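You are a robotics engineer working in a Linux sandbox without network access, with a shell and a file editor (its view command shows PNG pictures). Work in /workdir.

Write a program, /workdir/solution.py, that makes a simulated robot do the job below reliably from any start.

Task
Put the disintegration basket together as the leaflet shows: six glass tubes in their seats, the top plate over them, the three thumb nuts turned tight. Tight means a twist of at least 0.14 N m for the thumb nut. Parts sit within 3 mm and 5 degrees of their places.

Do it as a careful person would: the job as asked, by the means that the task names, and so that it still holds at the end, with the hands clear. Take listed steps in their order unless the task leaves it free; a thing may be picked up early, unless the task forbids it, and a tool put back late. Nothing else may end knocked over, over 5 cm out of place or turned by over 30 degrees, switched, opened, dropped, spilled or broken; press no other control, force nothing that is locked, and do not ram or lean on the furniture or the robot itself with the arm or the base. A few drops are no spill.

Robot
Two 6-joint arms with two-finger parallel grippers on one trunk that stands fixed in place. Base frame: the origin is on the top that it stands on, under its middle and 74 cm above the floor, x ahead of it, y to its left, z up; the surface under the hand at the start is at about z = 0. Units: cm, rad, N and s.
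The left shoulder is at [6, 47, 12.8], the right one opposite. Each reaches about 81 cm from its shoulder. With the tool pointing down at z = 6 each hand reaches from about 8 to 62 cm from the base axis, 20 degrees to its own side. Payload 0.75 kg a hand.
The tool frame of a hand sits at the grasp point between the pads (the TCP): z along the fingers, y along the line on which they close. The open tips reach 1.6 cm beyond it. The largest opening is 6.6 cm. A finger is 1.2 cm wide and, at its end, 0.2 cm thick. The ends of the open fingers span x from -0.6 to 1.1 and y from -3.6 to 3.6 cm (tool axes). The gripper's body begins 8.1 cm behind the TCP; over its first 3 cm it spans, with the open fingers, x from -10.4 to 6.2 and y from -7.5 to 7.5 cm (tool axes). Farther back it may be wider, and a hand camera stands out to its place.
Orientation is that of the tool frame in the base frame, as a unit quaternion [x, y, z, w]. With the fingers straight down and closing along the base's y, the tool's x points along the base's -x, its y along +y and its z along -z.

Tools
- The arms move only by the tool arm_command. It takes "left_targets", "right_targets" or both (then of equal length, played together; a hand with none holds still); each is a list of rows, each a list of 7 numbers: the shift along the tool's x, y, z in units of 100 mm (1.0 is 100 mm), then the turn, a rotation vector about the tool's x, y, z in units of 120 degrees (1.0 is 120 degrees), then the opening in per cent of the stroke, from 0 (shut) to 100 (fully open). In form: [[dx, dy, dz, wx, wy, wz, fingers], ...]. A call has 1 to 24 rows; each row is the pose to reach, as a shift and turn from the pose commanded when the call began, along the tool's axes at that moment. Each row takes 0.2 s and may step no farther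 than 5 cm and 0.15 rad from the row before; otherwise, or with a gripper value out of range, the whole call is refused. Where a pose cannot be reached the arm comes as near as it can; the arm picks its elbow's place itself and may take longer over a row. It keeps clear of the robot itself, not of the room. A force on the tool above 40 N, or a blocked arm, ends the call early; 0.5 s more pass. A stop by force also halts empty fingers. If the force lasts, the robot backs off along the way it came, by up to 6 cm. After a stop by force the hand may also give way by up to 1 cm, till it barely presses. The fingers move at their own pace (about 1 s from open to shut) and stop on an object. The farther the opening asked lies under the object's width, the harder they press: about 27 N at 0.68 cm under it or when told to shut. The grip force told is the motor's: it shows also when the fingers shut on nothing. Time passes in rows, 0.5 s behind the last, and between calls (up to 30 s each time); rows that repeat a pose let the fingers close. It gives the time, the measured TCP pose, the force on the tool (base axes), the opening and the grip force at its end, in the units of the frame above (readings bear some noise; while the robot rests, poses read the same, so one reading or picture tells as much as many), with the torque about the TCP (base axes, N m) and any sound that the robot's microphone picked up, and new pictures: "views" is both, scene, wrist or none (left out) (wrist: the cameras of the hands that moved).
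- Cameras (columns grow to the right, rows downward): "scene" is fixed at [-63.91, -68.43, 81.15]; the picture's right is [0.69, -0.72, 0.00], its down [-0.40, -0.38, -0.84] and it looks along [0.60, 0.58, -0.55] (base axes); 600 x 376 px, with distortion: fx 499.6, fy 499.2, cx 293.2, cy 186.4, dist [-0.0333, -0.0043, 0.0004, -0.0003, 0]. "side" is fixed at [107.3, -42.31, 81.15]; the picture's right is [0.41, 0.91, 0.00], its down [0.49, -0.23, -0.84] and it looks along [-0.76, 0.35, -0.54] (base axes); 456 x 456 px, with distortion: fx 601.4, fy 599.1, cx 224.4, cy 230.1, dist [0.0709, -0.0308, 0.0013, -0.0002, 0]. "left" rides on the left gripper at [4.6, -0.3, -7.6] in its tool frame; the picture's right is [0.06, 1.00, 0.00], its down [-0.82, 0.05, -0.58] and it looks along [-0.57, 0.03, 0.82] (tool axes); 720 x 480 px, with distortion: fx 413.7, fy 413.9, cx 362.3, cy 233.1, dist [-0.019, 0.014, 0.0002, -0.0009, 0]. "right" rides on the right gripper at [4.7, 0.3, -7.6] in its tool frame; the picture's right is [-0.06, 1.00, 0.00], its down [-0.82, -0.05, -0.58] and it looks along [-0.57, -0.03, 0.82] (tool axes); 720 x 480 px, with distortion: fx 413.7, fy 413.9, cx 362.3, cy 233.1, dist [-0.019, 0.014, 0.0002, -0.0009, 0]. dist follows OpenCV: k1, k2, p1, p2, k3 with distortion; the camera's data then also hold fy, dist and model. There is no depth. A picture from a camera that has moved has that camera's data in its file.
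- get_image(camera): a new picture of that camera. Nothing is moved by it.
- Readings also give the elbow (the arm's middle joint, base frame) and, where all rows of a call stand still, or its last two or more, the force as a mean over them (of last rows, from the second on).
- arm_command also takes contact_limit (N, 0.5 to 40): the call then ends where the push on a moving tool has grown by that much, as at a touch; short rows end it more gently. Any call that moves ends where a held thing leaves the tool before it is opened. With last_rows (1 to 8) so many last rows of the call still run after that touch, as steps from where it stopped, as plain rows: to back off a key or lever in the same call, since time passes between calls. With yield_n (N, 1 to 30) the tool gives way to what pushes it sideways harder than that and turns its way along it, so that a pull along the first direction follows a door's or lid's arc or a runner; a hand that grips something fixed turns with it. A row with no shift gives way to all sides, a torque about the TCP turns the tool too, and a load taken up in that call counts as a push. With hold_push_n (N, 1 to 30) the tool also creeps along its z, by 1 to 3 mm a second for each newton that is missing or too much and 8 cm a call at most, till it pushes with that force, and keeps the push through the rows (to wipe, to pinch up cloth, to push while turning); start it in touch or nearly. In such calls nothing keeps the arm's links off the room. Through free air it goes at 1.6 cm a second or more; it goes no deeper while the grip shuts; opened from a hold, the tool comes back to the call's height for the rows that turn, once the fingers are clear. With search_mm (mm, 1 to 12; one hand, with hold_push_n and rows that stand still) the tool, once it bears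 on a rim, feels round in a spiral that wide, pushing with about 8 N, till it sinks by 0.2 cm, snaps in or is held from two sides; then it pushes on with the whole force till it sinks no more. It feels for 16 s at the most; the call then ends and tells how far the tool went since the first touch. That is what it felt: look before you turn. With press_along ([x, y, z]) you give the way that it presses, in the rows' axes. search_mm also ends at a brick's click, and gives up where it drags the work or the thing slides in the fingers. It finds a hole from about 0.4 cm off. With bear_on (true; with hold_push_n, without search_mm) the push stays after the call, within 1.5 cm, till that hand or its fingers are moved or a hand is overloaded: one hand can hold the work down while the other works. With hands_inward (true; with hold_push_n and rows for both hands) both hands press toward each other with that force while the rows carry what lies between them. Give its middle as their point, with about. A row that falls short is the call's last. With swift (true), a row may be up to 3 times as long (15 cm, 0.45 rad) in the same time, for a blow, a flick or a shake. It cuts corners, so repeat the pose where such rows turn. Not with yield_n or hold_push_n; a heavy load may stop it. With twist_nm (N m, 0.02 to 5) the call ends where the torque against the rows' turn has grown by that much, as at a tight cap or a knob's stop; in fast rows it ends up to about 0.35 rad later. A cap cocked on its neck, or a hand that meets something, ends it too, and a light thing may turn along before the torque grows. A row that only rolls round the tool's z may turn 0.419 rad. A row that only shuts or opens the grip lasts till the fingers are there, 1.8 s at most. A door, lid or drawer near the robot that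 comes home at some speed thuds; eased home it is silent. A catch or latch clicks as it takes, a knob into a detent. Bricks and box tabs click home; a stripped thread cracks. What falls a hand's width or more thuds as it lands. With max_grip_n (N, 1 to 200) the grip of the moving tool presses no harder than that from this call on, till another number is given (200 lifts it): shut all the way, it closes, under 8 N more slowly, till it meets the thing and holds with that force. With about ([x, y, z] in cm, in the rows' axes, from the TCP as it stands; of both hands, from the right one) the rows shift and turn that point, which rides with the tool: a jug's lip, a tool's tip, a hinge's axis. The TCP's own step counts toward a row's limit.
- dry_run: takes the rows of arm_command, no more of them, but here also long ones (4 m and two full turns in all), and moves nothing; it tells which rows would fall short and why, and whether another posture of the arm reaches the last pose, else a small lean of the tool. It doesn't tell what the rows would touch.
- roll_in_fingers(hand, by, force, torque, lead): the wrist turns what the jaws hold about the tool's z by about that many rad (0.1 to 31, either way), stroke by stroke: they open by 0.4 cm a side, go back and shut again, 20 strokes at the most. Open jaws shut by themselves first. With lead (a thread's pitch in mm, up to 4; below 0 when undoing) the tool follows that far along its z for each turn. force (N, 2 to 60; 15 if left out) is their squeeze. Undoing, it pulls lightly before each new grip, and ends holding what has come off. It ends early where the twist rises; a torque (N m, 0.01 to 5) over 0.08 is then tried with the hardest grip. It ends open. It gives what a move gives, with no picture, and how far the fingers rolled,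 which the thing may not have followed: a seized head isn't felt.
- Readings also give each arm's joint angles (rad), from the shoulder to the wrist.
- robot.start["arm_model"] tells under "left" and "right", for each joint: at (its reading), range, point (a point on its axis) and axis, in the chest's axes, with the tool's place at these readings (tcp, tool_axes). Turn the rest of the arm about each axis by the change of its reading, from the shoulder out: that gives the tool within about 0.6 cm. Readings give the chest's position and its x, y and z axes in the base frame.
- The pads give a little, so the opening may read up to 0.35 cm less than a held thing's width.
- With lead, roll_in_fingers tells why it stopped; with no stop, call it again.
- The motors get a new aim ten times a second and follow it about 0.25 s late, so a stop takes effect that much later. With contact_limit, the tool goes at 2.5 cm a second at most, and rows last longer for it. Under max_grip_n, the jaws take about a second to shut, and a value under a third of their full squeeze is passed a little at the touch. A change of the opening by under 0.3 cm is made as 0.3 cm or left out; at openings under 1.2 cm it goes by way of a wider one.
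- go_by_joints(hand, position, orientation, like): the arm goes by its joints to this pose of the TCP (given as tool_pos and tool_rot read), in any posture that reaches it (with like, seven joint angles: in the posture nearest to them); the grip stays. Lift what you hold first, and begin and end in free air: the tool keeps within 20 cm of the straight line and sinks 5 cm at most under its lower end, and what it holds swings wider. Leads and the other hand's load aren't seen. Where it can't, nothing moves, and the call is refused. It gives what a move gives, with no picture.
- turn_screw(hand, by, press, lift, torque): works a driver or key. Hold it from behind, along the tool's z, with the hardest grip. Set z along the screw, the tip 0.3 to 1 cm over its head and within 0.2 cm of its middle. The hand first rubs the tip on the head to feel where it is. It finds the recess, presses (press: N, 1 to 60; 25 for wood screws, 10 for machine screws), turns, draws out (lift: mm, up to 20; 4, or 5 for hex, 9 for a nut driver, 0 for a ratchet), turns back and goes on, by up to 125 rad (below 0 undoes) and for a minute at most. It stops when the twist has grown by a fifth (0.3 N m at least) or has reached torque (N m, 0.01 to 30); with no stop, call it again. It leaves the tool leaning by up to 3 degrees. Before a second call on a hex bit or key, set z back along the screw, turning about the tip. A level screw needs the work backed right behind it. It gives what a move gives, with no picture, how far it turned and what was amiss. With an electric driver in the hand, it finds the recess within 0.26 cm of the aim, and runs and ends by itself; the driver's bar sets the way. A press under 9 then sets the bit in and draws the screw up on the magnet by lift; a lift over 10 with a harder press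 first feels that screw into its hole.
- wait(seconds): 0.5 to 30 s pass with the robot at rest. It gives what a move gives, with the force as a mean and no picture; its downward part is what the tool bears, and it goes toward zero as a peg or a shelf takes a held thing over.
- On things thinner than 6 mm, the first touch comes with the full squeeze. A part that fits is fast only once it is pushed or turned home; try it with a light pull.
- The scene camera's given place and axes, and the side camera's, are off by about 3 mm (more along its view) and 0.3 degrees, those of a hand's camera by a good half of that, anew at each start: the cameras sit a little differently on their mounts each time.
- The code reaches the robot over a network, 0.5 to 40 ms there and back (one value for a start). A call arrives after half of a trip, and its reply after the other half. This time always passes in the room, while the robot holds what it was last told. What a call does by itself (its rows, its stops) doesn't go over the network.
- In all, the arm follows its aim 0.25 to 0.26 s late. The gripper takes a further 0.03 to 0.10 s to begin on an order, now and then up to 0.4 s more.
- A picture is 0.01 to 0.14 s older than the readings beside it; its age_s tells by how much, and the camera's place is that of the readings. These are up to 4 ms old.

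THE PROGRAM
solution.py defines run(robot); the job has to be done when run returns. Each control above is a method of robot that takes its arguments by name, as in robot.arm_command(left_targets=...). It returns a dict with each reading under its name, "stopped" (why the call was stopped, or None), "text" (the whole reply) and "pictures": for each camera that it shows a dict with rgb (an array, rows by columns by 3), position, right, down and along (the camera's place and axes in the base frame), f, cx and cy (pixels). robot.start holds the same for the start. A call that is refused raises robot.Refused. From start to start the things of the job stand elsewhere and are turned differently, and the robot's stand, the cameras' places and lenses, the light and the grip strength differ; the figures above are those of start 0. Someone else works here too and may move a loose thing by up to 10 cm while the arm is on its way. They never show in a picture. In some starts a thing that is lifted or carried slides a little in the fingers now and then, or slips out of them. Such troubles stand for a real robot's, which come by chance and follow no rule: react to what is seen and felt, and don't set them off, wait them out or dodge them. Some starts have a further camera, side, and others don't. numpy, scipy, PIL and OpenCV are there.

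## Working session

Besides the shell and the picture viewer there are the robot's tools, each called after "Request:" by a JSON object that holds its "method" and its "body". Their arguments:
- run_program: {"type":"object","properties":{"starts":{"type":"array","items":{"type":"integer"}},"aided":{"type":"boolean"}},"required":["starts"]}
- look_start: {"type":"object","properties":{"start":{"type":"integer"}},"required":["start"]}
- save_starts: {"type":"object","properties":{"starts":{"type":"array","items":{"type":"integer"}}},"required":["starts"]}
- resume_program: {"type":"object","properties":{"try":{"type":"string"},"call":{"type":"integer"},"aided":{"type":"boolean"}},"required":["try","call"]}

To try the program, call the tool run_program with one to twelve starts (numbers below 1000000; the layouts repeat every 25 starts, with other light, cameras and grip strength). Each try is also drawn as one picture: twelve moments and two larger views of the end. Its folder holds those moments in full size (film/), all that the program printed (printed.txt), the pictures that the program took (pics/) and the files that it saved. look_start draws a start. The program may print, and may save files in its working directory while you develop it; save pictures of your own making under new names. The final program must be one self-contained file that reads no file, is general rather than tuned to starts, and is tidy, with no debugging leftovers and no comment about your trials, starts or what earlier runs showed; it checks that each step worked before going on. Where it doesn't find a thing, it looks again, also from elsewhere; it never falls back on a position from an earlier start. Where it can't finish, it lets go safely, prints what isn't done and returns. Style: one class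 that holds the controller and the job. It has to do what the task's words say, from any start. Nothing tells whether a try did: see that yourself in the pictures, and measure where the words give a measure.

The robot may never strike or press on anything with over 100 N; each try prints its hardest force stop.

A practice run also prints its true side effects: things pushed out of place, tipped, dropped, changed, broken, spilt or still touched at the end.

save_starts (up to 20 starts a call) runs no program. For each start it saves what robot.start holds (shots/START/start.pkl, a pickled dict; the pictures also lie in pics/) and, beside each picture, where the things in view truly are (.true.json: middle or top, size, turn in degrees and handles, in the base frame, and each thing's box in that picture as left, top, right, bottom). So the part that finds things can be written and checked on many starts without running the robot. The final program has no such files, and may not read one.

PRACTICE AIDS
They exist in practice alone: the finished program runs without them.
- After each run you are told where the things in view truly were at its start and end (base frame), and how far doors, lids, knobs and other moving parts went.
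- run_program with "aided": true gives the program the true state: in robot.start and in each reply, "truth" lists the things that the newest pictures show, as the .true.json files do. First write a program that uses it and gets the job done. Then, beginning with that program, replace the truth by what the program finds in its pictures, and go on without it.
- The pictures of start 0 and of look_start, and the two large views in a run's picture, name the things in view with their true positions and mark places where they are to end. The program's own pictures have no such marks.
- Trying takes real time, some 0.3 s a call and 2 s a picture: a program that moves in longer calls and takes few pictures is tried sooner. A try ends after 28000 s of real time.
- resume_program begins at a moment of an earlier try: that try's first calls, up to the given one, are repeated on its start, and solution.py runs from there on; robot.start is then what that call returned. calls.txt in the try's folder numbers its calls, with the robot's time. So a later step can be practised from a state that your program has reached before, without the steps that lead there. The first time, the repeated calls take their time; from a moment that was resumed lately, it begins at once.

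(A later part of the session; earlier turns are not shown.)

```bash
cd /workdir; cat src/p1*.py src/p2*.py
```

```text
"""Assemble a disintegration basket: six glass tubes, the top plate, three thumb nuts.

The arms' readings are off by several degrees, so the program first calibrates each arm on
pictures of the basket frame. Every part is then located with a hand camera by fitting its known
shape to the picture's edges, measured again in the fingers, and checked once it is in place.
Lengths are in cm, angles in rad; poses are 4 x 4 matrices in the base frame.
"""
import itertools
from contextlib import suppress
from types import SimpleNamespace as Record

import cv2
import numpy as np
from numpy.linalg import inv, norm
from scipy.optimize import least_squares
from scipy.spatial.transform import Rotation

HANDS = ('left', 'right')
X, Y, Z = np.eye(3)

# The parts. Frame and top plate share their pattern; z counts from a part's underside.
DISC_R, SEAT_RING, POST_RING = 4.6, 2.88, 3.95
SEAT_ANGLES = np.radians(np.arange(0, 360, 60))
POST_ANGLES = np.radians([90, 210, 330])
FRAME_TOP, SEAT_EDGE, SEAT_FLOOR, SEAT_R = 1.18, 1.06, 0.4, 1.26
POST_R, STUD_R, SHOULDER, POST_TOP = 0.395, 0.24, 7.55, 9.15
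PLATE_TOP, HOLE_R, EYE_R, STEM_R, STEM_TOP = 0.6, 1.285, 0.28, 0.595, 4.66
TUBE_R, BORE_R, TUBE_L, TUBE_TOP, TINT_R, BAND = 1.24, 1.05, 7.75, 8.15, 1.1, 0.28
NUT_R, NUT_H, FACE_R, COLLAR_R, COLLAR_H, THREAD_R, MOUTH_R = 0.98, 1.2, 0.9, 0.6, 0.4, 0.277, 0.33
PLATE_HOLDER, TUBE_HOLDER, BOARD_TOP = (19.0, 12.8), (17.0, 12.0), 0.8
PEGS, PEG_R, PEG_TOP = np.array([(x, y, 0) for x in (-5.8, 0, 5.8) for y in (-2.15, 3.45)]), 0.9, 2.0

# The arms' servos, per joint: half the friction dead band, and the sag per N m of gravity load.
DEAD_BAND = np.array([3.0, 13.0, 4.5, 2.0, 2.5, 2.5]) * 1e-3
SAG = np.array([0.0, 2.7, 2.5, 15.0, 5.0, 0.0]) * 1e-3
JOINTS = [0, 1, 3, 4, 5, 6]
SHOULDER_JOINT = np.arange(6) == 1
TIP, PAD_X, STROKE = 1.6, 0.35, 6.6


# ---------------------------------------------------------------------------------- geometry

def pose(rotation=None, position=(0, 0, 0)):
    T = np.eye(4)
    if rotation is not None:
        T[:3, :3] = rotation
    T[:3, 3] = position
    return T


def turn(vector):
    return cv2.Rodrigues(np.asarray(vector, float))[0]


def turn_vector(rotation):
    return Rotation.from_matrix(rotation).as_rotvec()


def nudge(step):
    """The pose of a small motion given as rotation vector and shift."""
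    return pose(turn(step[:3]), step[3:])


def flat_pose(x, y, z, yaw=0.0):
    return pose(turn(yaw * Z), (x, y, z))


def shifted(T, shift):
    return pose(T[:3, :3], T[:3, 3] + shift)


def apply(T, points):
    return np.asarray(points) @ T[:3, :3].T + T[:3, 3]


def difference(A, B):
    """Rotation vector and shift, in base axes, that take pose B to pose A."""
    return np.r_[turn_vector(A[:3, :3] @ B[:3, :3].T), A[:3, 3] - B[:3, 3]]


def blend(A, B, share):
    step = share * difference(B, A)
    return pose(turn(step[:3]) @ A[:3, :3], A[:3, 3] + step[3:])


def unit(v):
    return v / (norm(v, axis=-1, keepdims=True) + 1e-12)


def polar(angle, radius=1.0, z=0.0):
    return np.array([radius * np.cos(angle), radius * np.sin(angle), z])


def heading(v):
    return np.arctan2(v[1], v[0])


def wrap(angle, period=2 * np.pi):
    return (angle + period / 2) % period - period / 2


def nearest_rotation(matrix):
    u, _, v = np.linalg.svd(matrix)
    return u @ v


def align(a, b):
    """The least rotation that takes direction a to direction b."""
    axis = np.cross(a, b)
    if norm(axis) < 1e-9:
        return np.eye(3) if a @ b > 0 else turn(np.pi * unit(np.cross(a, (0.6, 0.8, 0.0))))
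    return turn(unit(axis) * np.arctan2(norm(axis), a @ b))


def axis_pose(position, axis):
    return pose(align(Z, unit(np.asarray(axis, float))), position)


def downward(yaw, pitch=0.0):
    """Tool axes with the fingers down and the camera facing yaw; pitch swings the fingers back."""
    return turn(yaw * Z) @ np.diag([-1.0, 1.0, -1.0]) @ turn(pitch * Y)


# -------------------------------------------------------------------------------- kinematics

def make_chain(model, chest):
    axes = unit(np.array(model['axis'], float)[JOINTS])
    tool = pose(nearest_rotation(np.array(model['tool_axes']).T), np.add(model['tcp'], chest))
    points = np.array(model['point'])[JOINTS] + chest
    return Record(axes=axes, points=points, tool=tool, at=np.array(model['at'])[JOINTS],
                  limits=np.array(model['range'])[JOINTS], wrist=apply(inv(tool), points[4]),
                  upper=norm(points[2] - points[1]), fore=norm(points[4] - points[2]))


def forward(chain, q):
    """The tool's pose, and the direction and a point of each joint's axis."""
    R, t = np.eye(3), np.zeros(3)
    axes, points = np.empty((6, 3)), np.empty((6, 3))
    for j, angle in enumerate(q - chain.at):
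        axes[j], points[j] = R @ chain.axes[j], R @ chain.points[j] + t
        R = R @ turn(chain.axes[j] * angle)
        t = points[j] - R @ chain.points[j]
    return pose(R, t) @ chain.tool, axes, points


def jacobian(T, axes, points):
    return np.vstack([axes.T, np.cross(axes, T[:3, 3] - points).T])


def inverse(chain, goal, seed):
    """Joint angles near seed that give the pose, or None."""
    q = np.array(seed, float)
    for _ in range(30):
        T, axes, points = forward(chain, q)
        J = jacobian(T, axes, points)
        step = np.linalg.solve(J.T @ J + 1e-6 * np.eye(6), J.T @ difference(goal, T))
        size = np.abs(step).max()
        q += step * min(1.0, 0.5 / max(size, 1e-9))
        if size < 1e-5:
            return q if norm(difference(goal, T)) < 0.01 else None
    return None


def angle_about(axis, a, b):
    """The turn about axis that takes direction a nearest to direction b."""
    return np.arctan2(np.cross(a, b) @ axis, a @ b - (a @ axis) * (b @ axis))


def reach_angles(chain, wrist):
    """Heading and rise of the upper arm, and the elbow's bend, that put the wrist there; None if too far."""
    way = wrist - chain.points[1]
    a, b, d = chain.upper, chain.fore, norm(way)
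    if not 8 < d < a + b:
        return None
    rise = np.arcsin(way[2] / d) + np.arccos((a * a + d * d - b * b) / (2 * a * d))
    return np.array([heading(way), -rise, np.arccos((d * d - a * a - b * b) / (2 * a * b))])


def posture(chain, goal):
    """Joint angles, good to a few mrad, that give the pose with the elbow up and the wrist bent down."""
    angles = reach_angles(chain, apply(goal, chain.wrist))
    if angles is None:
        return None
    change = (angles - reach_angles(chain, chain.points[4])) * (chain.axes[0, 2], 1, 1)
    q = np.r_[wrap(chain.at[:3] + change), 0, 0, 0]
    T, axes, _ = forward(chain, q)
    q[3] = angle_about(axes[3], np.cross(axes[4], T[:3, 2]), goal[:3, 2])
    q[4] = np.arccos(np.clip(T[:3, 2] @ goal[:3, 2], -1, 1))
    bent = turn(q[3] * axes[3]) @ turn(q[4] * axes[4])
    q[5] = angle_about(bent @ axes[5], bent @ T[:3, 0], goal[:3, 0])
    return q


def gravity_load(chain, q):
    """A rough figure for the torque that the arm's own weight puts on each joint."""
    T, axes, p = forward(chain, q)
    masses = ((0.3 * p[1] + 0.7 * p[2], 0.8, 1), ((p[2] + p[4]) / 2, 0.7, 2), ((p[4] + T[:3, 3]) / 2, 0.9, 4))
    load = np.zeros(6)
    for centre, mass, last in masses:
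        load[:last + 1] += mass * (np.cross(centre - p, -0.0981 * Z) * axes).sum(1)[:last + 1]
    return load


# ------------------------------------------------------------------------------------- space
# A solid is a row: the inverse of its pose (12 numbers), its half sizes, and 1 if it is round about z.

def block(T, low, high, round_=False):
    low, high = np.asarray(low, float), np.asarray(high, float)
    return np.r_[inv(T @ pose(None, (low + high) / 2))[:3].ravel(), (high - low) / 2, round_]


def cylinder(T, radius, low, high):
    return block(T, (-radius, -radius, low), (radius, radius, high), True)


def rod(a, b, radius):
    return cylinder(axis_pose(a, np.subtract(b, a)), radius, -radius / 2, norm(np.subtract(b, a)) + radius / 2)


def distances(points, solids):
    """The signed distance from each point to the nearest solid."""
    nearest = np.full(len(points), 99.0)
    low, high = points.min(0), points.max(0)
    for solid in solids:
        M, half = solid[:12].reshape(3, 4), solid[12:15]
        centre = -M[:, 3] @ M[:, :3]
        if (np.maximum(low - centre, centre - high) - np.abs(M[:, :3].T) @ half).max() > 6:
            continue
        p = np.abs(points @ M[:, :3].T + M[:, 3])
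        gaps = np.c_[np.hypot(p[:, 0], p[:, 1]) - half[0], p[:, 2] - half[2]] if solid[15] else p - half
        outside = np.maximum(gaps, 0)
        nearest = np.minimum(nearest, np.sqrt((outside * outside).sum(1)) + np.minimum(gaps.max(1), 0))
    return nearest


def box_surface(low, high, spacing):
    grid = np.array(list(itertools.product(*(np.linspace(a, b, int((b - a) / spacing) + 2) for a, b in zip(low, high)))))
    return grid[(np.isclose(grid, low) | np.isclose(grid, high)).any(1)]


def cylinder_surface(radius, low, high, spacing=1.2):
    return np.array([polar(a, radius, z) for z in np.linspace(low, high, int((high - low) / spacing) + 2)
                     for a in np.linspace(0, 2 * np.pi, max(6, int(6.3 * radius / spacing)), endpoint=False)])


# The hand in tool axes. A finger is a row of sections (z, least and most x, inner and outer y).
FINGER_SECTIONS = np.array([(TIP, -0.15, 0.85, 0.0, 0.25), (-2.0, -1.5, 1.65, 0.3, 1.7), (-4.0, -2.8, 2.6, 0.45, 2.7),
                            (-5.5, -2.9, 2.8, 0.6, 2.8), (-7.5, -2.1, 2.1, 0.6, 2.8)])
HAND_BLOCKS = (((-3.2, -7.5, -11), (2.6, 7.5, -7.4)), ((2.6, -1.2, -10), (6.2, 1.2, -7.2)),
               ((-12, -2.6, -14), (-3.2, 2.6, -8.6)), ((-4, -4, -23), (4, 4, -11)))


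def finger_points(sections):
    """Points round one finger, its pad at y = 0."""
    return np.array([(x, y, z) for z, x0, x1, y0, y1 in sections for x in (x0, (x0 + x1) / 2, x1) for y in (y0, y1)])


FINE_SECTIONS = np.array([np.interp([-TIP, -1.1, -0.6, 0.0, 0.7, 1.4, 2.1, 3.0, 4.0, 5.5, 7.4], -FINGER_SECTIONS[:, 0], column)
                          for column in FINGER_SECTIONS.T]).T
FINGER_HULL, FINGER_SKIN = finger_points(FINGER_SECTIONS), finger_points(FINE_SECTIONS)
BODY_SKIN = np.vstack([box_surface(low, high, 2.4) for low, high in HAND_BLOCKS])


def hand_points(opening):
    """Points on the hand in tool axes; the fourth column is the room that each of them needs."""
    fingers = np.vstack([(FINGER_SKIN + (0, opening / 2, 0)) * (1, side, 1) for side in (-1, 1)])
    return np.vstack([np.c_[fingers, 0.12 + 0.08 * (TIP - fingers[:, 2])], np.c_[BODY_SKIN, np.full(len(BODY_SKIN), 1.0)]])


def arm_solids(chain, q, opening):
    T, _, points = forward(chain, q)
    fingers = [block(T, (x0, -y1 - opening / 2, b[0]), (x1, y1 + opening / 2, a[0]))
               for a, b in zip(FINE_SECTIONS, FINE_SECTIONS[1:]) for _, x0, x1, _, y1 in [(a + b) / 2]]
    return (fingers + [block(T, low, high) for low, high in HAND_BLOCKS]
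            + [rod(points[1], points[2], 6.0), rod(points[2], points[4], 4.0)])


TABLE = block(pose(), (-200, -200, -20), (200, 200, 0))
MAST = [cylinder(pose(), 5.5, 0, 12.5), rod((0, 0, 11), (-16, 0, 55), 3.0)]
LEAFLET_WIDTH, LEAFLET_LENGTH, LEAFLET_LEAN = 42.0, 30.5, np.radians(30)


def leaflet_face(foot):
    """The pose of the leaflet's face (z up along it) from that of the middle of its lower edge."""
    return foot @ pose(turn(LEAFLET_LEAN * Y))


def leaflet_solids(foot, width=LEAFLET_WIDTH):
    return [block(leaflet_face(foot), (-0.3, -width / 2, 0), (12, width / 2, LEAFLET_LENGTH))]


def seat_pose(basket, seat):
    return basket.pose @ pose(None, polar(SEAT_ANGLES[seat], SEAT_RING, SEAT_FLOOR))


def stud_pose(basket, stud):
    """The pose of a nut that is screwed home on this stud."""
    return basket.pose @ pose(None, polar(POST_ANGLES[stud], POST_RING, SHOULDER + PLATE_TOP))


def part_solids(part):
    T = part.pose
    if part.kind == 'tube':
        return [cylinder(T, TUBE_R, 0, TUBE_L)]
    if part.kind == 'nut':
        return [cylinder(T, NUT_R, 0, NUT_H)]
    if part.kind == 'plate':
        return [cylinder(T, DISC_R, 0, PLATE_TOP), cylinder(T, STEM_R, 0, STEM_TOP)]
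    posts = [T @ pose(None, polar(a, POST_RING)) for a in POST_ANGLES]
    solids = [cylinder(T, DISC_R, 0, FRAME_TOP)] + [cylinder(P, *post) for P in posts for post in ((POST_R, 0, SHOULDER), (STUD_R, 0, POST_TOP))]
    solids += [cylinder(seat_pose(part, seat), TUBE_R, 0, TUBE_L) for seat in part.filled]
    solids += [cylinder(stud_pose(part, stud), NUT_R, 0, NUT_H + 0.5 * (stud not in part.tight)) for stud in part.nuts]
    return solids + (part_solids(Record(kind='plate', pose=shifted(T, SHOULDER * Z))) if part.capped else [])


PART_SKIN = {'tube': cylinder_surface(TUBE_R, 0, TUBE_L),
             'nut': np.vstack([cylinder_surface(COLLAR_R, 0, 0.1, 0.5), cylinder_surface(NUT_R, COLLAR_H, NUT_H, 0.5)]),
             'plate': np.vstack([cylinder_surface(r, 0, PLATE_TOP, 0.9) for r in (DISC_R, 3.0, 1.5)]),
             'basket': np.vstack([cylinder_surface(r, 0, FRAME_TOP) for r in (DISC_R, 2.5)]
                                 + [cylinder_surface(POST_R, 2, POST_TOP, 2.0) + polar(a, POST_RING) for a in POST_ANGLES])}
```

```bash
cd /workdir; cat src/p3*.py
```

```text
# ---------------------------------------------------------------------------------- pictures

def make_view(picture):
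    rgb = np.asarray(picture['rgb'], np.uint8)
    axes = np.array([picture['right'], picture['down'], picture['along']], float).T
    return Record(rgb=rgb, pose=pose(nearest_rotation(axes), picture['position']),
                  focal=np.array([picture['f'], picture.get('fy', picture['f'])]),
                  centre=np.array([picture['cx'], picture['cy']]),
                  dist=np.array(picture.get('dist', np.zeros(5)), float))


def blur(image, sigma):
    return cv2.GaussianBlur(image, (0, 0), sigma)


def layers(view):
    """Brightness, greenness and blueness of the picture, each lightly smoothed."""
    r, g, b = cv2.split(blur(view.rgb.astype(np.float32), 0.7))
    colour = [blur(c, 0.8) for c in (g - (r + b) / 2, b - r)]
    return cv2.merge([0.3 * r + 0.59 * g + 0.11 * b] + colour)


def to_pixels(view, points):
    """Pixel positions of points given in the camera's axes."""
    depth = np.maximum(points[..., 2], 0.5)
    x, y = points[..., 0] / depth, points[..., 1] / depth
    r = np.minimum(x * x + y * y, 2.0)
    k1, k2, p1, p2, k3 = view.dist
    return np.stack([x * k + 2 * p1 * x * y + p2 * (r + 2 * x * x),
                     y * k + 2 * p2 * x * y + p1 * (r + 2 * y * y)], -1) * view.focal + view.centre


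def project(view, points):
    return to_pixels(view, apply(inv(view.pose), points))


def rays(view, pixels):
    K = np.array([[view.focal[0], 0, view.centre[0]], [0, view.focal[1], view.centre[1]], [0, 0, 1]])
    xy = cv2.undistortPoints(np.reshape(pixels, (-1, 1, 2)).astype(float), K, view.dist)[:, 0]
    return np.c_[xy, np.ones(len(xy))] @ view.pose[:3, :3].T


def on_level(view, pixels, z):
    """Where the rays through these pixels meet the level z."""
    d = rays(view, pixels)
    eye = view.pose[:3, 3]
    return eye + d * ((z - eye[2]) / np.minimum(d[:, 2], -1e-3))[:, None]


def sample(image, pixels, outside=None):
    """Interpolated picture values at pixel positions of any shape."""
    flat = np.reshape(pixels, (-1, 2)).astype(np.float32)
    count = len(flat)
    grid = np.resize(flat, (count // 1024 + 1, 1024, 2))
    border = cv2.BORDER_REPLICATE if outside is None else cv2.BORDER_CONSTANT
    values = cv2.remap(image, grid, None, cv2.INTER_LINEAR, borderMode=border, borderValue=outside or 0)
    return values.reshape(-1, *image.shape[2:])[:count].reshape(*np.shape(pixels)[:-1], *image.shape[2:])


def finger_mask(view):
    """True where the picture shows the room, False on the hand's own fingers and at the border."""
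    mask = np.full(view.rgb.shape[:2], 255, np.uint8)
    for side in (-1, 1):
        corners = FINGER_HULL * (1, side, 1) + (0, side * view.opening / 2, 0)
        seen = apply(inv(view.mount), np.vstack([a + s * (b - a) for a, b in itertools.combinations(corners, 2)
                                                 for s in (0, 0.25, 0.5, 0.75, 1)]))
        seen = seen[seen[:, 2] > 1.5]
        cv2.fillConvexPoly(mask, cv2.convexHull(np.rint(to_pixels(view, seen)).astype(np.int32)), 0)
    return cv2.erode(mask, np.ones((9, 9), np.uint8), borderValue=0).astype(np.float32) / 255


def prepared(view):
    """The view with its layers and finger mask worked out."""
    if not hasattr(view, 'layers'):
        view.layers, view.free, view.slopes = layers(view), finger_mask(view), {}
    return view


def beside(view, load):
    """The view without what the part in the hand hides."""
    mask = np.ones(view.rgb.shape[:2], np.float32)
    holes = [cylinder_surface(BORE_R, 0.3, 0.3, 0.4) + polar(a, SEAT_RING) for a in SEAT_ANGLES if load.kind == 'plate']
    for k, points in enumerate([PART_SKIN[load.kind]] + holes):
        pixels = project(view, apply(view.tool @ load.held, points))
        cv2.fillConvexPoly(mask, cv2.convexHull(np.rint(pixels).astype(np.int32)), min(k, 1))
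    return Record(**{**vars(prepared(view)), 'free': view.free * cv2.erode(mask, np.ones((7, 7))), 'slopes': {}})


# ------------------------------------------------------------------------------- edge models
# An edge model is an array with a row per point: position, outward normal, tangent, polarity
# (1: brighter outside, 2: greener outside, 3: either; negative: inside; 0: any change) and the number of its group.

def rim_edges(centre, radius, count, polarity=0, group=0):
    a = (np.arange(count) + 0.5) * 2 * np.pi / count
    out = np.c_[np.cos(a), np.sin(a), np.zeros(count)]
    return np.c_[centre + radius * out, out, np.cross(Z, out), np.tile((polarity, group), (count, 1))]


def side_edges(centre, radius, low, high, count, eye, polarity=0, group=0):
    """The two outlines of an upright cylinder as seen from eye."""
    to_eye = eye[:2] - np.asarray(centre)[:2]
    if norm(to_eye) < 1.5 * radius:
        return np.zeros((0, 11))
    rows = []
    for side in (-1, 1):
        out = polar(heading(to_eye) + side * np.arccos(radius / norm(to_eye)))
        rows += [np.r_[centre[:2] + radius * out[:2], z, out, Z, polarity, group] for z in np.linspace(low, high, count)]
    return np.array(rows)


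def behind(points, eye, centre, radius, low, high):
    """Which points an upright cylinder hides from eye."""
    d = eye - points[:, :3]
    offset = points[:, :2] - np.asarray(centre)[:2]
    rise = np.where(np.abs(d[:, 2]) < 1e-6, 1e-6, d[:, 2])
    ends = np.sort(np.clip([(low - points[:, 2]) / rise, (high - points[:, 2]) / rise], 0, 1), axis=0)
    t = np.clip(-(offset * d[:, :2]).sum(1) / ((d[:, :2] ** 2).sum(1) + 1e-9), ends[0], ends[1])
    return (norm(offset + t[:, None] * d[:, :2], axis=1) < radius) & (ends[1] > ends[0])


def near_side(E, eye):
    """For each point of a rim, the cosine between its outward normal and the way to the eye, seen along z."""
    return (E[:, 3:5] * unit(eye[:2] - E[:, :2])).sum(1)


def mouth_edges(centre, eye, count, group=0):
    """The pale green ring that the end of a tube shows; from close by, the band under it shows too."""
    if norm(eye - centre) > 17:
        return np.vstack([rim_edges(centre, TUBE_R, count, -3, group), rim_edges(centre, BORE_R, count, 3, group)])
    outer = rim_edges(centre, TUBE_R + 0.015, count, 0, group)
    outer[near_side(outer, eye) > 0.15, 2] -= BAND
    return np.vstack([outer, rim_edges(centre, BORE_R - 0.005, count, 0, group)])


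def frame_edges(eye, filled=()):
    """Groups: 0 base rim, 1 empty seats, 2 posts, 3 studs, 10 + k the mouth of the tube in seat k."""
    seats = [polar(a, SEAT_RING) for a in SEAT_ANGLES]
    posts = [polar(a, POST_RING) for a in POST_ANGLES]
    E = np.vstack([rim_edges(FRAME_TOP * Z, DISC_R, 90, -1, 0)]
                  + [rim_edges(seat + SEAT_EDGE * Z, SEAT_R, 30, 1, 1) for k, seat in enumerate(seats) if k not in filled])
    for post in posts:
        E = E[~behind(E, eye, post, POST_R + 0.15, FRAME_TOP, POST_TOP + 0.1)]
    E = np.vstack([E] + [side_edges(p, POST_R, 2.2, SHOULDER - 0.4, 10, eye, 0, 2) for p in posts]
                  + [side_edges(p, STUD_R, SHOULDER + 0.6, POST_TOP - 0.3, 3, eye, 0, 3) for p in posts])
    for k in filled:
        E = E[~behind(E, eye, seats[k], TUBE_R + 0.12, FRAME_TOP, TUBE_TOP + 0.1)]
    return np.vstack([E] + [mouth_edges(seats[k] + TUBE_TOP * Z, eye, 24, 10 + k) for k in filled])


def plate_edges(eye):
    """Groups: 0 rim, 1 tube holes, 2 eyes for the studs, 3 stem."""
    E = np.vstack([rim_edges(PLATE_TOP * Z, DISC_R + 0.015, 90, -1, 0)]
                  + [rim_edges(polar(a, SEAT_RING, PLATE_TOP), HOLE_R, 30, 1, 1) for a in SEAT_ANGLES]
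                  + [rim_edges(polar(a, POST_RING, PLATE_TOP), EYE_R, 12, 1, 2) for a in POST_ANGLES])
    E = E[~behind(E, eye, 0 * Z, STEM_R + 0.15, PLATE_TOP, STEM_TOP + 0.1)]
    return np.vstack([E, side_edges(0 * Z, STEM_R, 1.8, STEM_TOP - 0.4, 8, eye, 0, 3)])


def basket_edges(eye, basket):
    """The edges of the basket as far as it is put together; what shows of the frame under the plate is group 4."""
    if not basket.capped:
        return frame_edges(eye, basket.filled)
    E = plate_edges(eye - SHOULDER * Z)
    E[:, 2] += SHOULDER
    under = frame_edges(eye)
    outer = (under[:, :2] @ unit(eye[:2]) > 0.5 * norm(under[:, :2], axis=1)) & np.isin(under[:, 10], (0, 2))
    under = under[outer & ~behind(under, eye, 0 * Z, DISC_R + 0.1, SHOULDER, TUBE_TOP)]
    under[:, 10] = 4
    E = np.vstack([E[E[:, 10] != 2], under])
    for stud, post in enumerate(polar(a, POST_RING) for a in POST_ANGLES):
        radius, top = (NUT_R + 0.1, POST_TOP + 0.7) if stud in basket.nuts else (STUD_R + 0.1, POST_TOP)
        E = E[~behind(E, eye, post, radius, TUBE_TOP - 0.1, top)]
        if stud not in basket.nuts:
            E = np.vstack([E, side_edges(post, STUD_R, TUBE_TOP + 0.3, POST_TOP - 0.15, 5, eye, 0, 2)])
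    return E


def end_arc(z, radius, way, eye, count, polarity=0, group=0):
    """The part of a cylinder's end that belongs to its outline; way is 1 for the upper end and -1 for the lower."""
    E = rim_edges(z * Z, radius, count, polarity, group)
    E = E[near_side(E, eye) * np.sign((eye[2] - z) * way) < -0.35]
    E[:, 3:6] = way * Z
    return E


def tube_edges(eye):
    """Groups: 0 the end nearer to the eye, 1 the other end, 2 the sides."""
    if eye[2] < TUBE_L / 2:
        return tube_edges(eye * (1, 1, -1) + TUBE_L * Z) * np.r_[np.tile((1, 1, -1), 3), 1, 1] + np.eye(11)[2] * TUBE_L
    steep = unit(eye - TUBE_L * Z)[2]
    if steep > 0.65:
        return np.vstack([mouth_edges(TUBE_L * Z, eye, 40), end_arc(0, TUBE_R, -1, eye, 40, 0, 1),
                          side_edges(0 * Z, TUBE_R - 0.01, 0.4, TUBE_L - 1.5, 10, eye, 0, 2)])
    return np.vstack([end_arc(TUBE_L, TUBE_R, 1, eye, 40, -2, 0), end_arc(0, TUBE_R, -1, eye, 40, -2, 1),
                      side_edges(0 * Z, TINT_R, 0.6, TUBE_L - 0.6, 16, eye, -2, 2)])


def nut_edges(eye, dark_hole=True):
    """Groups: 0 the rim of a face, 1 the hole, 2 the collar, 3 the knurled sides."""
    steep = unit(eye - NUT_H / 2 * Z)[2]
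    dark = dark_hole and norm(eye) > 13
    hole = rim_edges(NUT_H * Z, THREAD_R, 16, dark, 1) if steep > 0 else rim_edges(0 * Z, MOUTH_R, 16, dark, 1)
    collar = rim_edges(0 * Z, COLLAR_R, 30, 0, 2)
    if steep > 0.62:
        return np.vstack([rim_edges(NUT_H * Z, FACE_R, 36, 0, 0), hole])
    if steep < -0.62:
        face = rim_edges(COLLAR_H * Z, FACE_R, 36, 0, 0)
        return np.vstack([face[~behind(face, eye, 0 * Z, COLLAR_R, 0, COLLAR_H - 0.01)], hole, collar[near_side(collar, eye) > 0.6]])
    faces = np.vstack([rim_edges(z * Z, NUT_R, 36, 0, 0) for z in (COLLAR_H, NUT_H)])
    collar = np.vstack([collar[near_side(collar, eye) > 0.3], side_edges(0 * Z, COLLAR_R, 0.06, 0.3, 3, eye, 0, 2)])
    faces = faces[(near_side(faces, eye) > 0.3) & ~behind(faces, eye, 0 * Z, COLLAR_R, 0, COLLAR_H - 0.01)]
    rows = [faces, collar[~behind(collar, eye, 0 * Z, NUT_R + 0.05, COLLAR_H, NUT_H)],
            side_edges(0 * Z, NUT_R, COLLAR_H + 0.1, NUT_H - 0.1, 6, eye, 0, 3)]
    return np.vstack(rows + [hole] * bool(abs(steep) > 0.3))


def knurl_edges(eye):
    """Points on the side of a nut, where the picture changes round it but not along it."""
    E = np.vstack([rim_edges(z * Z, NUT_R, 60) for z in (COLLAR_H + 0.12, NUT_H - 0.4, NUT_H - 0.12)])
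    E = E[near_side(E, eye) > 0.5]
    return np.c_[E[:, :3], E[:, 6:9], np.tile(Z, (len(E), 1)), E[:, 9:]]


def model_of(part):
    models = {'tube': tube_edges, 'nut': lambda eye: nut_edges(eye, abs(part.pose[2, 2]) > 0.9),
              'plate': plate_edges, 'basket': lambda eye: basket_edges(eye, part)}
    return models[part.kind]


# ------------------------------------------------------------------------------ edge fitting

def edges_in_picture(view, M, E):
    """Pixels and outward picture normals of the model's points; M takes the model to the camera."""
    P = apply(M, E[:, :3])
    pixels = to_pixels(view, P)
    outward = to_pixels(view, P + 0.01 * E[:, 3:6] @ M[:3, :3].T) - pixels
    along = to_pixels(view, P + 0.01 * E[:, 6:9] @ M[:3, :3].T) - pixels
    normals = unit(np.c_[along[:, 1], -along[:, 0]])
    return pixels, normals * np.where((normals * outward).sum(1) < 0, -1, 1)[:, None]


def edge_strength(view, pixels, normals, polarity, offsets):
    """How steeply the picture changes across each edge point, at these offsets along its normal."""
    step = offsets[1] - offsets[0]
    s = np.r_[offsets[0] - step, offsets, offsets[-1] + step]
    line = pixels[:, None] + s[None, :, None] * normals[:, None]
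    along = np.c_[-normals[:, 1], normals[:, 0]][:, None]
    profile = sum(sample(view.layers, line + k * along) for k in (-1, 0, 1)) / 3
    slope = (profile[:, 2:] - profile[:, :-2]) / (2 * step)
    polarity = polarity[:, None]
    brighter, greener = slope[..., 0] * np.sign(polarity), 3 * slope[..., 1] * np.sign(polarity)
    return np.choose(np.abs(polarity).astype(int), [norm(slope * (1, 2.5, 0.8), axis=2), brighter, greener,
                                                    np.maximum(brighter, 0) + np.maximum(greener, 0)])


def search_edges(view, pixels, normals, polarity, reach):
    """The offset to the picture's edge for each point, and whether one was found."""
    s = np.arange(-reach - 0.5, reach + 0.51, 0.5)
    d = edge_strength(view, pixels, normals, polarity, s)
    middle = d[:, 1:-1]
    peak = (middle >= d[:, :-2]) & (middle > d[:, 2:]) & (middle > 1.5)
    merit = np.where(peak, np.sqrt(np.clip(middle, 0, 20)) * np.exp(-0.5 * (s[1:-1] / (0.8 * reach)) ** 2), 0)
    k, i = merit.argmax(1) + 1, np.arange(len(d))
    a, b, c = d[i, k - 1], d[i, k], d[i, k + 1]
    return s[k] + 0.5 * np.clip(0.5 * (a - c) / np.minimum(a - 2 * b + c, -1e-6), -1, 1), merit.max(1) > 0


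def visible_edges(view, T, model):
    M = inv(view.pose) @ T
    E = model(inv(M)[:3, 3])
    if len(E) == 0:
        return M, E, np.zeros((0, 2)), np.zeros((0, 2))
    pixels, normals = edges_in_picture(view, M, E)
    seen = sample(view.free, pixels, 0) > 0.5
    return M, E[seen], pixels[seen], normals[seen]


FREE = np.array([0.2, 0.2, 0.2, 5, 5, 5])
LEVEL = np.array([0.003, 0.003, 0.2, 5, 5, 0.05])


def fit_model(views, T, model, reaches=(6, 4, 3, 2, 2), slack=FREE):
    """Fit an edge model to the views, starting at pose T.

    slack is how far the pose may plausibly lie from T: turns about and shifts along its own axes.
    """
    start, prior = T, np.diag(1.0 / np.asarray(slack, float) ** 2)
    result = Record(pose=T, score=0.0, count=0, groups={}, information=prior)
    for reach in reaches:
        rows = []
        for view in views:
            M, E, pixels, normals = visible_edges(prepared(view), T, model)
            if len(E):
                offset, found = search_edges(view, pixels, normals, E[:, 9], reach)
                slopes = [((to_pixels(view, apply(M @ nudge(d), E[:, :3])) - pixels) * normals).sum(1) / 1e-4
                          for d in np.eye(6) * 1e-4]
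                rows.append(np.c_[np.array(slopes).T, offset, found, E[:, 9:]])
        if not rows:
            return result
        rows = np.vstack(rows)
        J, offset, found, by_colour, group = rows[:, :6], rows[:, 6], rows[:, 7] > 0, np.abs(rows[:, 8]) > 1, rows[:, 9]
        moved = difference(inv(start) @ T, np.eye(4))
        step = np.zeros(6)
        for _ in range(6):
            weight = found / (1 + ((offset - J @ step) / (0.35 * reach)) ** 2) ** 2
            information = J.T @ (J * weight[:, None])
            step = np.linalg.solve(information + prior, J.T @ (weight * offset) - prior @ moved)
        T = T @ nudge(step)
        good = found & (np.abs(offset - J @ step) < 1.0 + 0.5 * by_colour)
        result = Record(pose=T, score=good.mean(), count=len(good), information=information,
                        groups={int(g): good[group == g].mean() for g in np.unique(group)})
    return result


def edge_field(image, seen, floor):
    """The slopes of a picture along x and y, those well over floor cut down to length 1."""
    gx, gy = (cv2.Sobel(blur(image, 1.0), cv2.CV_32F, *d) / 8 for d in ((1, 0), (0, 1)))
    scale = (seen / (np.hypot(gx, gy) + floor)).astype(np.float32)
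    return gx * scale, gy * scale


def slide_model(views, T, model, shifts):
    """The merit of the model at each of these shifts (base axes) from pose T."""
    total, count = np.zeros(len(shifts)), 0
    for view in views:
        M, E, _, normals = visible_edges(prepared(view), T, model)
        pixels = to_pixels(view, apply(M, E[:, :3])[None] + (shifts @ view.pose[:3, :3])[:, None])
        for kind in np.unique(np.abs(E[:, 9])).astype(int):
            mix, chosen = ((1, 0, 0), (1, 0, 0), (0, 3, 0), (1, 3, 0))[kind], np.abs(E[:, 9]) == kind
            if mix not in view.slopes:
                view.slopes[mix] = cv2.merge(edge_field(blur(view.layers @ np.float32(mix), 0.7), view.free, 1.5))
            across = (sample(view.slopes[mix], pixels[:, chosen], 0) * normals[chosen]).sum(2)
            total += (across * np.sign(E[chosen, 9]) if kind else 1.3 * np.abs(across) - 0.3).sum(1)
        count += len(E)
    return total / max(count, 20)


def locate(view, starts, model, shifts, slack):
    """Search for the model at these shifts from each of the start poses, and fit it at the best."""
    merits = np.array([slide_model([view], T, model, shifts) for T in starts])
    k, n = np.unravel_index(merits.argmax(), merits.shape)
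    return fit_model([view], shifted(starts[k], shifts[n]), model, (6, 4, 3, 2, 2), slack)


def square_grid(half, step):
    a = np.arange(-half, half + 1e-6, step)
    return np.array([(x, y, 0.0) for x in a for y in a])


def around(point, half):
    return point[0] - half, point[1] - half, point[0] + half, point[1] + half


def straight_edges(a, b, count, outward, polarity=0, group=0):
    a, b = np.asarray(a, float), np.asarray(b, float)
    points = a + ((np.arange(count) + 0.5) / count)[:, None] * (b - a)
    return np.c_[points, np.tile(np.r_[outward, unit(b - a), polarity, group], (count, 1))]


def see_fingertips(views):
    """Where the point between the fingertips lies in the camera's axes, from pictures with the fingers wide open."""
    outline = np.vstack([straight_edges((0.9, 0.38, 1.2), (1.5, 1.5, -1.6), 14, (1, 0, 0.5), 1),
                         straight_edges((0.73, 0, TIP), (-0.05, 0, TIP + 0.01), 8, -Y, 1),
                         straight_edges((-0.3, 0.04, 1.18), (-1.29, 0.31, -1.57), 14, -Y, 1)])
    outline[:, 1] += STROKE / 2
    outline = np.vstack([outline, outline * np.r_[np.tile((1, -1, 1), 3), 1, 1]])
    bare = [Record(**{**vars(prepared(v)), 'pose': v.mount, 'free': np.ones_like(v.free), 'slopes': {}}) for v in views]
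    shifts = np.array(list(itertools.product(np.arange(-0.54, 0.55, 0.06), repeat=3)))
    start = pose(None, shifts[slide_model(bare[:4], pose(), lambda eye: outline, shifts).argmax()])
    fit = fit_model(bare, start, lambda eye: outline, (6, 4, 2, 2), [0.0003] * 3 + [0.3] * 3)
    return apply(inv(bare[0].pose) @ fit.pose, (PAD_X, 0, TIP)) if fit.score > 0.6 else None
```

```bash
cd /workdir; cat src/p4*.py
```

```text
# ----------------------------------------------------------------------------- finding things

TABLE_AREA = (-14, -52, 48, 52)


def grid_points(area, step, z=0.0):
    x, y = np.meshgrid(np.arange(area[0], area[2], step), np.arange(area[1], area[3], step))
    return np.stack([x, y, np.full_like(x, z)], -1).astype(np.float32)


def top_down(view, z, area, step):
    """The view's layers on a grid at level z over area = (x0, y0, x1, y1), and where the grid is seen."""
    points = apply(inv(view.pose).astype(np.float32), grid_points(area, step, z))
    pixels = to_pixels(view, points)
    return sample(prepared(view).layers, pixels), sample(view.free, pixels, 0) * (points[..., 2] > 3)


def steepness(view, points):
    """A weight that falls from 1 as the line of sight to the points leaves the vertical."""
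    way = view.pose[:3, 3] - points
    return np.exp(-(way[..., 0] ** 2 + way[..., 1] ** 2) / (0.6 * np.maximum(way[..., 2], 0.1)) ** 2)


def mosaic(views, z, area, step, measure):
    """The mean over the views of a measure taken on their top-down pictures; 0 where none sees."""
    total = weights = 0
    for view in views:
        image, seen = top_down(view, z, area, step)
        weight = cv2.erode(seen, np.ones((5, 5))) * steepness(view, grid_points(area, step, z)).astype(np.float32)
        if weight.max() > 0.1:
            total, weights = total + weight * measure(image, weight > 0.1), weights + weight
    return total / (weights + 0.03) + np.zeros(grid_points(area, step).shape[:2], np.float32)


def match_edges(field, E, step):
    """How well the edge model fits a top-down edge field with its origin at each cell."""
    half = int(np.abs(E[:, :2]).max() / step) + 2
    cells = np.rint(E[:, :2] / step).astype(int) + half
    merit = 0
    for axis, slope in enumerate(field):
        kernel = np.zeros((2 * half + 1,) * 2, np.float32)
        np.add.at(kernel, (cells[:, 1], cells[:, 0]), E[:, 3 + axis] * np.sign(E[:, 9]) / len(E))
        merit = merit + cv2.filter2D(slope, -1, kernel, borderType=cv2.BORDER_CONSTANT)
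    return merit


def ring_mean(image, inner, outer, step):
    r = norm(grid_points(around((0, 0), int(outer / step + 1) * step), step), axis=2)[1:, 1:]
    kernel = ((r >= inner) & (r < outer)).astype(np.float32)
    return cv2.filter2D(image, -1, kernel / kernel.sum())


def peaks(merits, area, step, spacing, least, most):
    """The strongest local maxima of a stack of top-down maps: x, y, the map's number and the value."""
    merits = np.array(merits, np.float32)
    best = merits.max(0)
    rows, columns = np.nonzero((best >= cv2.dilate(best, np.ones((2 * int(spacing / step) + 1,) * 2))) & (best > least))
    return [(area[0] + columns[i] * step, area[1] + rows[i] * step, merits[:, rows[i], columns[i]].argmax(),
             best[rows[i], columns[i]]) for i in np.argsort(-best[rows, columns])[:most]]


def turned_edges(E, yaw):
    return np.c_[(E[:, :9].reshape(-1, 3) @ turn(yaw * Z).T).reshape(-1, 9), E[:, 9:]]


def find_leaflet(views, step=0.2):
    """The pose of the dark line along the leaflet's lower edge, or None."""
    area = (14, -48, 56, 48)
    dark = mosaic(views, 0.05, area, step, lambda image, _: np.clip(
        cv2.morphologyEx(np.log(image[..., 0] + 10), cv2.MORPH_BLACKHAT, np.ones((1, 5))), 0, 0.2))
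    yaws = np.radians(np.arange(-36, 36.1, 0.75))
    along = np.arange(-LEAFLET_WIDTH / 2, LEAFLET_WIDTH / 2, step)
    half = len(along) // 2 + 4
    merits = []
    for yaw in yaws:
        kernel = np.zeros((2 * half + 1,) * 2, np.float32)
        for off, share in ((0, 1), (-0.6, -0.5), (0.6, -0.5)):
            cells = np.rint((np.outer(along, polar(yaw + np.pi / 2)) + polar(yaw, off)) / step).astype(int) + half
            np.add.at(kernel, (cells[:, 1], cells[:, 0]), share / len(along))
        merits.append(cv2.filter2D(dark, -1, kernel, borderType=cv2.BORDER_CONSTANT))
    return next((flat_pose(x, y, 0, yaws[k]) for x, y, k, _ in peaks(merits, area, step, 1, 0.05, 1)), None)


def blueness(image, seen):
    share = image[..., 2] / (image[..., 0] + 30)
    return np.clip(share - np.median(share[seen]), 0, 0.25)


def roughness(image, _):
    return np.hypot(*edge_field(np.log(image[..., 0] + 20), 1.0, 0.04))


def rectangle_edges(length, width):
    corners = [np.array([x * length, y * width, 0]) / 2 for x, y in ((1, -1), (1, 1), (-1, 1), (-1, -1), (1, -1))]
    return np.vstack([straight_edges(a, b, int(5 * norm(b - a)), unit(a + b), -1) for a, b in zip(corners, corners[1:])])


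def find_holders(views, step=0.2):
    """The two blue holders and the tube holder's pegs, as solids."""
    field = edge_field(mosaic(views, BOARD_TOP, TABLE_AREA, step, blueness), 1.0, 0.008)
    yaws = np.radians(np.arange(0, 180, 2))
    solids = []
    for size in (PLATE_HOLDER, TUBE_HOLDER):
        outline = rectangle_edges(*size)
        for x, y, k, _ in peaks([match_edges(field, turned_edges(outline, yaw), step) for yaw in yaws], TABLE_AREA, step, 5, 0.3, 1):
            place, half = flat_pose(x, y, 0, yaws[k]), np.array(size) / 2
            solids.append(block(place, (*-half, 0), (*half, BOARD_TOP)))
            if size is TUBE_HOLDER:
                area = around((x, y), 11)
                blue = ring_mean(mosaic(views, PEG_TOP, area, step, blueness), 0, 0.8, step)
                layouts = [apply(place, PEGS * side) for side in (1, -1)]
                pegs = min(layouts, key=lambda spots: sample(blue, (spots[:, :2] - area[:2]) / step).sum())
                solids += [cylinder(pose(None, peg), PEG_R, 0, PEG_TOP) for peg in pegs]
    return solids


def nut_candidates(views, area, step=0.125):
    """Places where something glinting of a nut's size lies, with their merits."""
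    rough = blur(mosaic(views, 1.4, area, step, roughness), 0.25 / step)
    disc = cv2.getStructuringElement(cv2.MORPH_ELLIPSE, (11, 11))
    merit = blur(cv2.erode(rough, disc), 2) - 0.6 * ring_mean(rough, 1.6, 2.1, step)
    return [(np.array([x, y, 0.0]), value) for x, y, _, value in peaks([merit], area, step, 1.2, 0.1, 40)]


def find_disc(view, kind, area, z=0.0, step=0.125):
    """The best fit of the frame or the top plate standing near level z within area, or None."""
    model, top = (frame_edges, FRAME_TOP) if kind == 'frame' else (plate_edges, PLATE_TOP)
    image, seen = top_down(view, z + top, area, step)
    field = edge_field(image[..., 0], seen, 1.5)
    outline = np.vstack([rim_edges(0 * Z, DISC_R, 120, -1)] + [rim_edges(polar(a, SEAT_RING), SEAT_R, 40, 1) for a in SEAT_ANGLES])
    yaws = np.radians(np.arange(0, 60, 7.5))
    best = None
    for x, y, k, _ in peaks([match_edges(field, turned_edges(outline, yaw), step) for yaw in yaws], area, step, 2.3, 0.25, 4):
        flat = fit_model([view], flat_pose(x, y, z, yaws[k]), lambda eye: (E := model(eye))[E[:, 10] < 2], (8, 6, 4, 3, 2))
        for extra in (0, np.pi / 3) if flat.score > 0.5 else ():
            fit = fit_model([view], flat.pose @ flat_pose(0, 0, 0, extra), model, (4, 3, 2, 2))
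            fit.merit = min(fit.score, fit.groups.get(2, 0))
            if fit.merit > 0.55 and fit.count > 150 and fit.pose[2, 2] > 0.93 and (not best or fit.merit > best.merit):
                best = fit
    return best


def tube_candidates(view, area, step=0.125):
    """Rough poses of standing and lying tubes that one view suggests, with their merits."""
    eye = view.pose[:3, 3]
    area = np.r_[np.maximum(area[:2], eye[:2] - 0.9 * eye[2]), np.minimum(area[2:], eye[:2] + 0.9 * eye[2])]
    if (area[2:] - area[:2]).min() < 3:
        return []
    image, seen = top_down(view, TUBE_TOP, area, step)
    ring = np.vstack([rim_edges(0 * Z, TUBE_R + 0.07, 48, -1), rim_edges(0 * Z, BORE_R - 0.07, 48, 1)])
    merit = match_edges(edge_field(image[..., 0] + 3 * image[..., 1], seen, 3.0), ring, step)
    found = [(value, flat_pose(x, y, TUBE_TOP - TUBE_L)) for x, y, _, value in peaks([merit], area, step, 1.2, 0.35, 12)]
    image, seen = top_down(view, 1.5, area, 2 * step)
    field = edge_field(image[..., 1], seen, 1.0)
    bar = rectangle_edges(TUBE_L, 2 * TUBE_R)
    yaws = np.radians(np.arange(0, 180, 7.5))
    merits = [match_edges(field, turned_edges(bar, yaw), 2 * step) for yaw in yaws]
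    return found + [(value, axis_pose((x, y, 1.5) - polar(yaws[k], TUBE_L / 2), polar(yaws[k])))
                    for x, y, k, value in peaks(merits, area, 2 * step, 1.5, 0.35, 8)]


def best_views(views, T, model, most):
    """The views that show the most of a model from the nearest."""
    def worth(view):
        M, E, _, _ = visible_edges(prepared(view), T, model)
        share = len(E) / max(len(model(inv(M)[:3, 3])), 1)
        return (share > 0.7 and M[2, 3] > 3) * share * (0.2 + steepness(view, T[:3, 3])) / norm(M[:3, 3])
    return [view for value, view in sorted(((worth(v), v) for v in views), key=lambda pair: -pair[0])[:most] if value > 0]


def fit_together(views, T, model, reaches, slack):
    """A joint fit whose score lets each view be off by the little that the arm's calibration leaves."""
    fit = fit_model(views, T, model, reaches, slack)
    each = [fit_model([view], fit.pose, model, (4, 2, 2), [0.01] * 3 + [0.08] * 3) for view in views]
    fit.scores = sorted((one.score for one in each), reverse=True)
    fit.score = np.mean(fit.scores[:3]) if each else 0.0
    return fit


def tube_axis(T, count=7):
    return apply(T, np.outer(np.linspace(0, TUBE_L, count), Z))


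def find_tubes(views, area, barred=()):
    """The poses of the loose tubes within area and outside the barred solids."""
    candidates = [(value + (T[2, 2] > 0.5), T, view) for view in views for value, T in tube_candidates(view, area)]
    found = []
    for _, T, view in sorted(candidates, key=lambda c: -c[0]):
        standing = T[2, 2] > 0.5
        others = [fit.pose for fit in found]
        mark = apply(T, (TUBE_L if standing else TUBE_L / 2) * Z)
        scale = view.focal[0] / norm(mark - view.pose[:3, 3])
        if distances(mark[None], barred)[0] < 0.3 or any(
                norm(project(view, tube_axis(O, 15)) - project(view, mark), axis=1).min() < 0.8 * scale
                for O in others if not standing or O[2, 2] > 0.9):
            continue
        centre = pose(None, TUBE_L / 2 * Z)
        across = unit(T[:3, :3].T @ np.cross(Z, T[:3, 2]))
        tilts = [T] if standing else [T @ centre @ pose(turn(a * across)) @ inv(centre) for a in (0, 0.3, -0.3)]
        slack = [0.03, 0.03, 0.001, 1, 1, 0.5] if standing else [0.15, 0.15, 0.001, 1, 1, 1]
        fit = max((fit_model([view], start, tube_edges, (8, 5, 3, 2), slack) for start in tilts), key=lambda f: f.score)
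        if fit.score < 0.5:
            continue
        fit = fit_together(best_views(views, fit.pose, tube_edges, 4), fit.pose, tube_edges, (9, 6, 4, 3), slack)
        axis = tube_axis(fit.pose)
        if fit.score > 0.66 and -0.6 < axis[:, 2].min() < 4 and all(
                norm(axis[:, None] - tube_axis(O, 15), axis=2).min() > 1.7 for O in others):
            found.append(fit)
    return [fit.pose for fit in found]


def collar_glint(views, T):
    """How much the brightness varies round the collar of a nut on its side, if that is where the collar is."""
    glints = [0.0]
    for view in views:
        eye = apply(inv(T), view.pose[:3, 3])
        E = rim_edges(0.15 * Z, COLLAR_R, 48)
        E = E[(near_side(E, eye) > 0.4) & ~behind(E, eye, 0 * Z, NUT_R + 0.1, COLLAR_H, NUT_H)]
        if len(E) > 8:
            brightness = sample(view.layers, project(view, apply(T, E[:, :3])))[:, 0]
            glints.append(np.log((np.percentile(brightness, 90) + 20) / (np.percentile(brightness, 25) + 20)))
    return max(glints)


def fit_nut(views, spot, expected=None, reach=1.0):
    """The best fit of a nut near spot, which lies on the surface that bears it, or None.

    The nut may be upright, upside down or on its side; expected is the likely direction of its axis.
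    """
    shifts = square_grid(reach, 0.07)
    fits = []
    for T in (axis_pose(spot, Z), axis_pose(spot + NUT_H * Z, -Z)):
        start = shifted(T, shifts[slide_model(views[:1], T, nut_edges, shifts).argmax()])
        fits.append(fit_together(views, start, nut_edges, (6, 4, 3, 2), [0.01, 0.01, 0.001, 0.3, 0.3, 0.3]))
    flat = fits[0] if fits[0].score > fits[1].score + 0.1 else fits[1]
    if flat.score > 0.75:
        return flat
    middle = (COLLAR_H + NUT_H) / 2
    lying = [axis_pose(spot + NUT_R * Z - polar(a, middle), polar(a)) for a in np.radians(np.arange(0, 180, 10))]
    merits = np.array([slide_model(views, T, knurl_edges, shifts) + slide_model(views, T, nut_edges, shifts) / 2 for T in lying])
    k, n = np.unravel_index(merits.argmax(), merits.shape)
    fits = [fit_together(views, shifted(lying[k], shifts[n]) @ flip, nut_edges, (5, 3, 2), [0.05, 0.05, 0.001, 0.1, 0.1, 0.1])
            for flip in (np.eye(4), pose(turn(np.pi * X), 2 * middle * Z))]
    side = max(fits, key=lambda fit: fit.score + 0.5 * collar_glint(views, fit.pose)
               + (0 if expected is None else fit.pose[:3, 2] @ expected))
    return max((fit for fit in (flat, side) if fit.score > 0.55), key=lambda fit: fit.score, default=None)


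def tube_in_seat(view, basket, seat):
    """How clearly the view shows the mouth of a tube that stands in this seat, from 0 to 1."""
    top = seat_pose(basket, seat) @ pose(None, TUBE_L * Z)
    fit = locate(view, [top], lambda eye: mouth_edges(0 * Z, eye, 40), square_grid(0.2, 0.05), (0.01, 0.01, 0.001, 0.2, 0.2, 0.2))
    return fit.score * (fit.count > 30 and norm(difference(fit.pose, top)[3:]) < 0.45)


def nut_on_stud(view, basket, stud):
    """Whether the view shows a nut on this stud, at any height of its thread; None if the stud is out of sight."""
    fit = locate(view, [stud_pose(basket, stud)], nut_edges, np.outer(np.arange(0, 0.7, 0.05), Z), (0.02, 0.02, 0.001, 0.03, 0.03, 0.2))
    return fit.score > 0.66 if fit.count >= 30 else None


# -------------------------------------------------------------------------------------- grips
# A grip holds the tool's pose, the way back from it to where the hand waits, the opening, and a cost.

ALL_ROUND = np.radians(np.arange(0, 360, 15))
SWING, NUT_OPENING = 0.8, 2.8
GRIPPED = {'tube': 2 * TUBE_R - 0.14, 'nut': 2 * NUT_R - 0.14, 'plate': 2 * STEM_R - 0.13}


def upright_grips(top, depth, yaws, openings, across=PAD_X, pitch=0.0):
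    """Grips along the axis of a round thing, or pitched against it, with the fingertips at this depth under its top."""
    tools = [top @ pose(downward(yaw, pitch), (0.5 - depth) * Z) @ pose(None, (-across, 0, 0.5 - TIP)) for yaw in yaws]
    return [Record(pose=tool, back=-(depth + 2.2) * tool[:3, 2], opening=opening, cost=0.3 * (openings[0] - opening))
            for tool in tools for opening in openings]


def over_nut(basket, stud, roll=SWING):
    """The tool's pose with the fingers round the nut on this stud, turned by roll from the middle of a stroke."""
    nut = stud_pose(basket, stud)[:3, 3]
    return pose(downward(heading(nut - basket.pose[:3, 3]) + roll), nut + (0.5 + TIP) * Z) @ pose(None, -0.15 * X)


def slanting_grips(part, axis, up, centres, insets, openings):
    """Grips across a level axis of the part, with which it can be put down so that its direction up points upward."""
    T, floor = part.pose, (PART_SKIN[part.kind] @ up).min()
    way, hand = T[:3, :3] @ axis, hand_points(openings[0])
    level = unit(np.cross(Z, way))
    grips = []
    for tilt, roll, side, centre, inset in itertools.product(np.radians(np.arange(-58, 63, 7)), (0, 0.3, -0.3), (1, -1), centres, insets):
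        y = side * turn(roll * way) @ level
        z = side * np.cos(tilt) * np.cross(y, way) - np.sin(tilt) * way
        tool = pose(np.c_[np.cross(y, z), y, z], apply(T, centre * Z)) @ pose(None, (-PAD_X, 0, inset - TIP))
        spare = (apply(inv(T) @ tool, hand[:, :3]) @ up - floor - hand[:, 3]).min()
        cost = 2 * abs(roll) + (insets[0] - inset) - 3 * min(spare, 0.5) + 6 * max(0.64 + z @ T[:3, :3] @ up, 0)
        grips += [Record(pose=tool, back=-4.0 * z, opening=opening, up=up, cost=cost + 0.3 * (openings[0] - opening))
                  for opening in openings if spare > 0]
    return grips


def righting_grips(part, righting):
    """Grips on a lying tube or on a nut that is not upright: for a quarter turn if righting, or else to carry it as it lies."""
    if part.kind == 'tube':
        ways = [(way * Z, TUBE_L / 2 + way * np.array([0.3, 1.5, 2.7]), (0.8, 0.45), (3.9, 3.2)) for way in (1, -1)]
    elif part.pose[2, 2] > -0.9:
        ways = [(Z, (0.8, 0.95), (0.45, 0.3), (3.4, 2.8))]
    else:
        ways = [(polar(a), [0.35], [0.45], (3.4, 2.8)) for a in ALL_ROUND]
    return [grip for axis, *sizes in ways for grip in slanting_grips(part, axis, axis if righting else part.pose[2, :3], *sizes)]
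```

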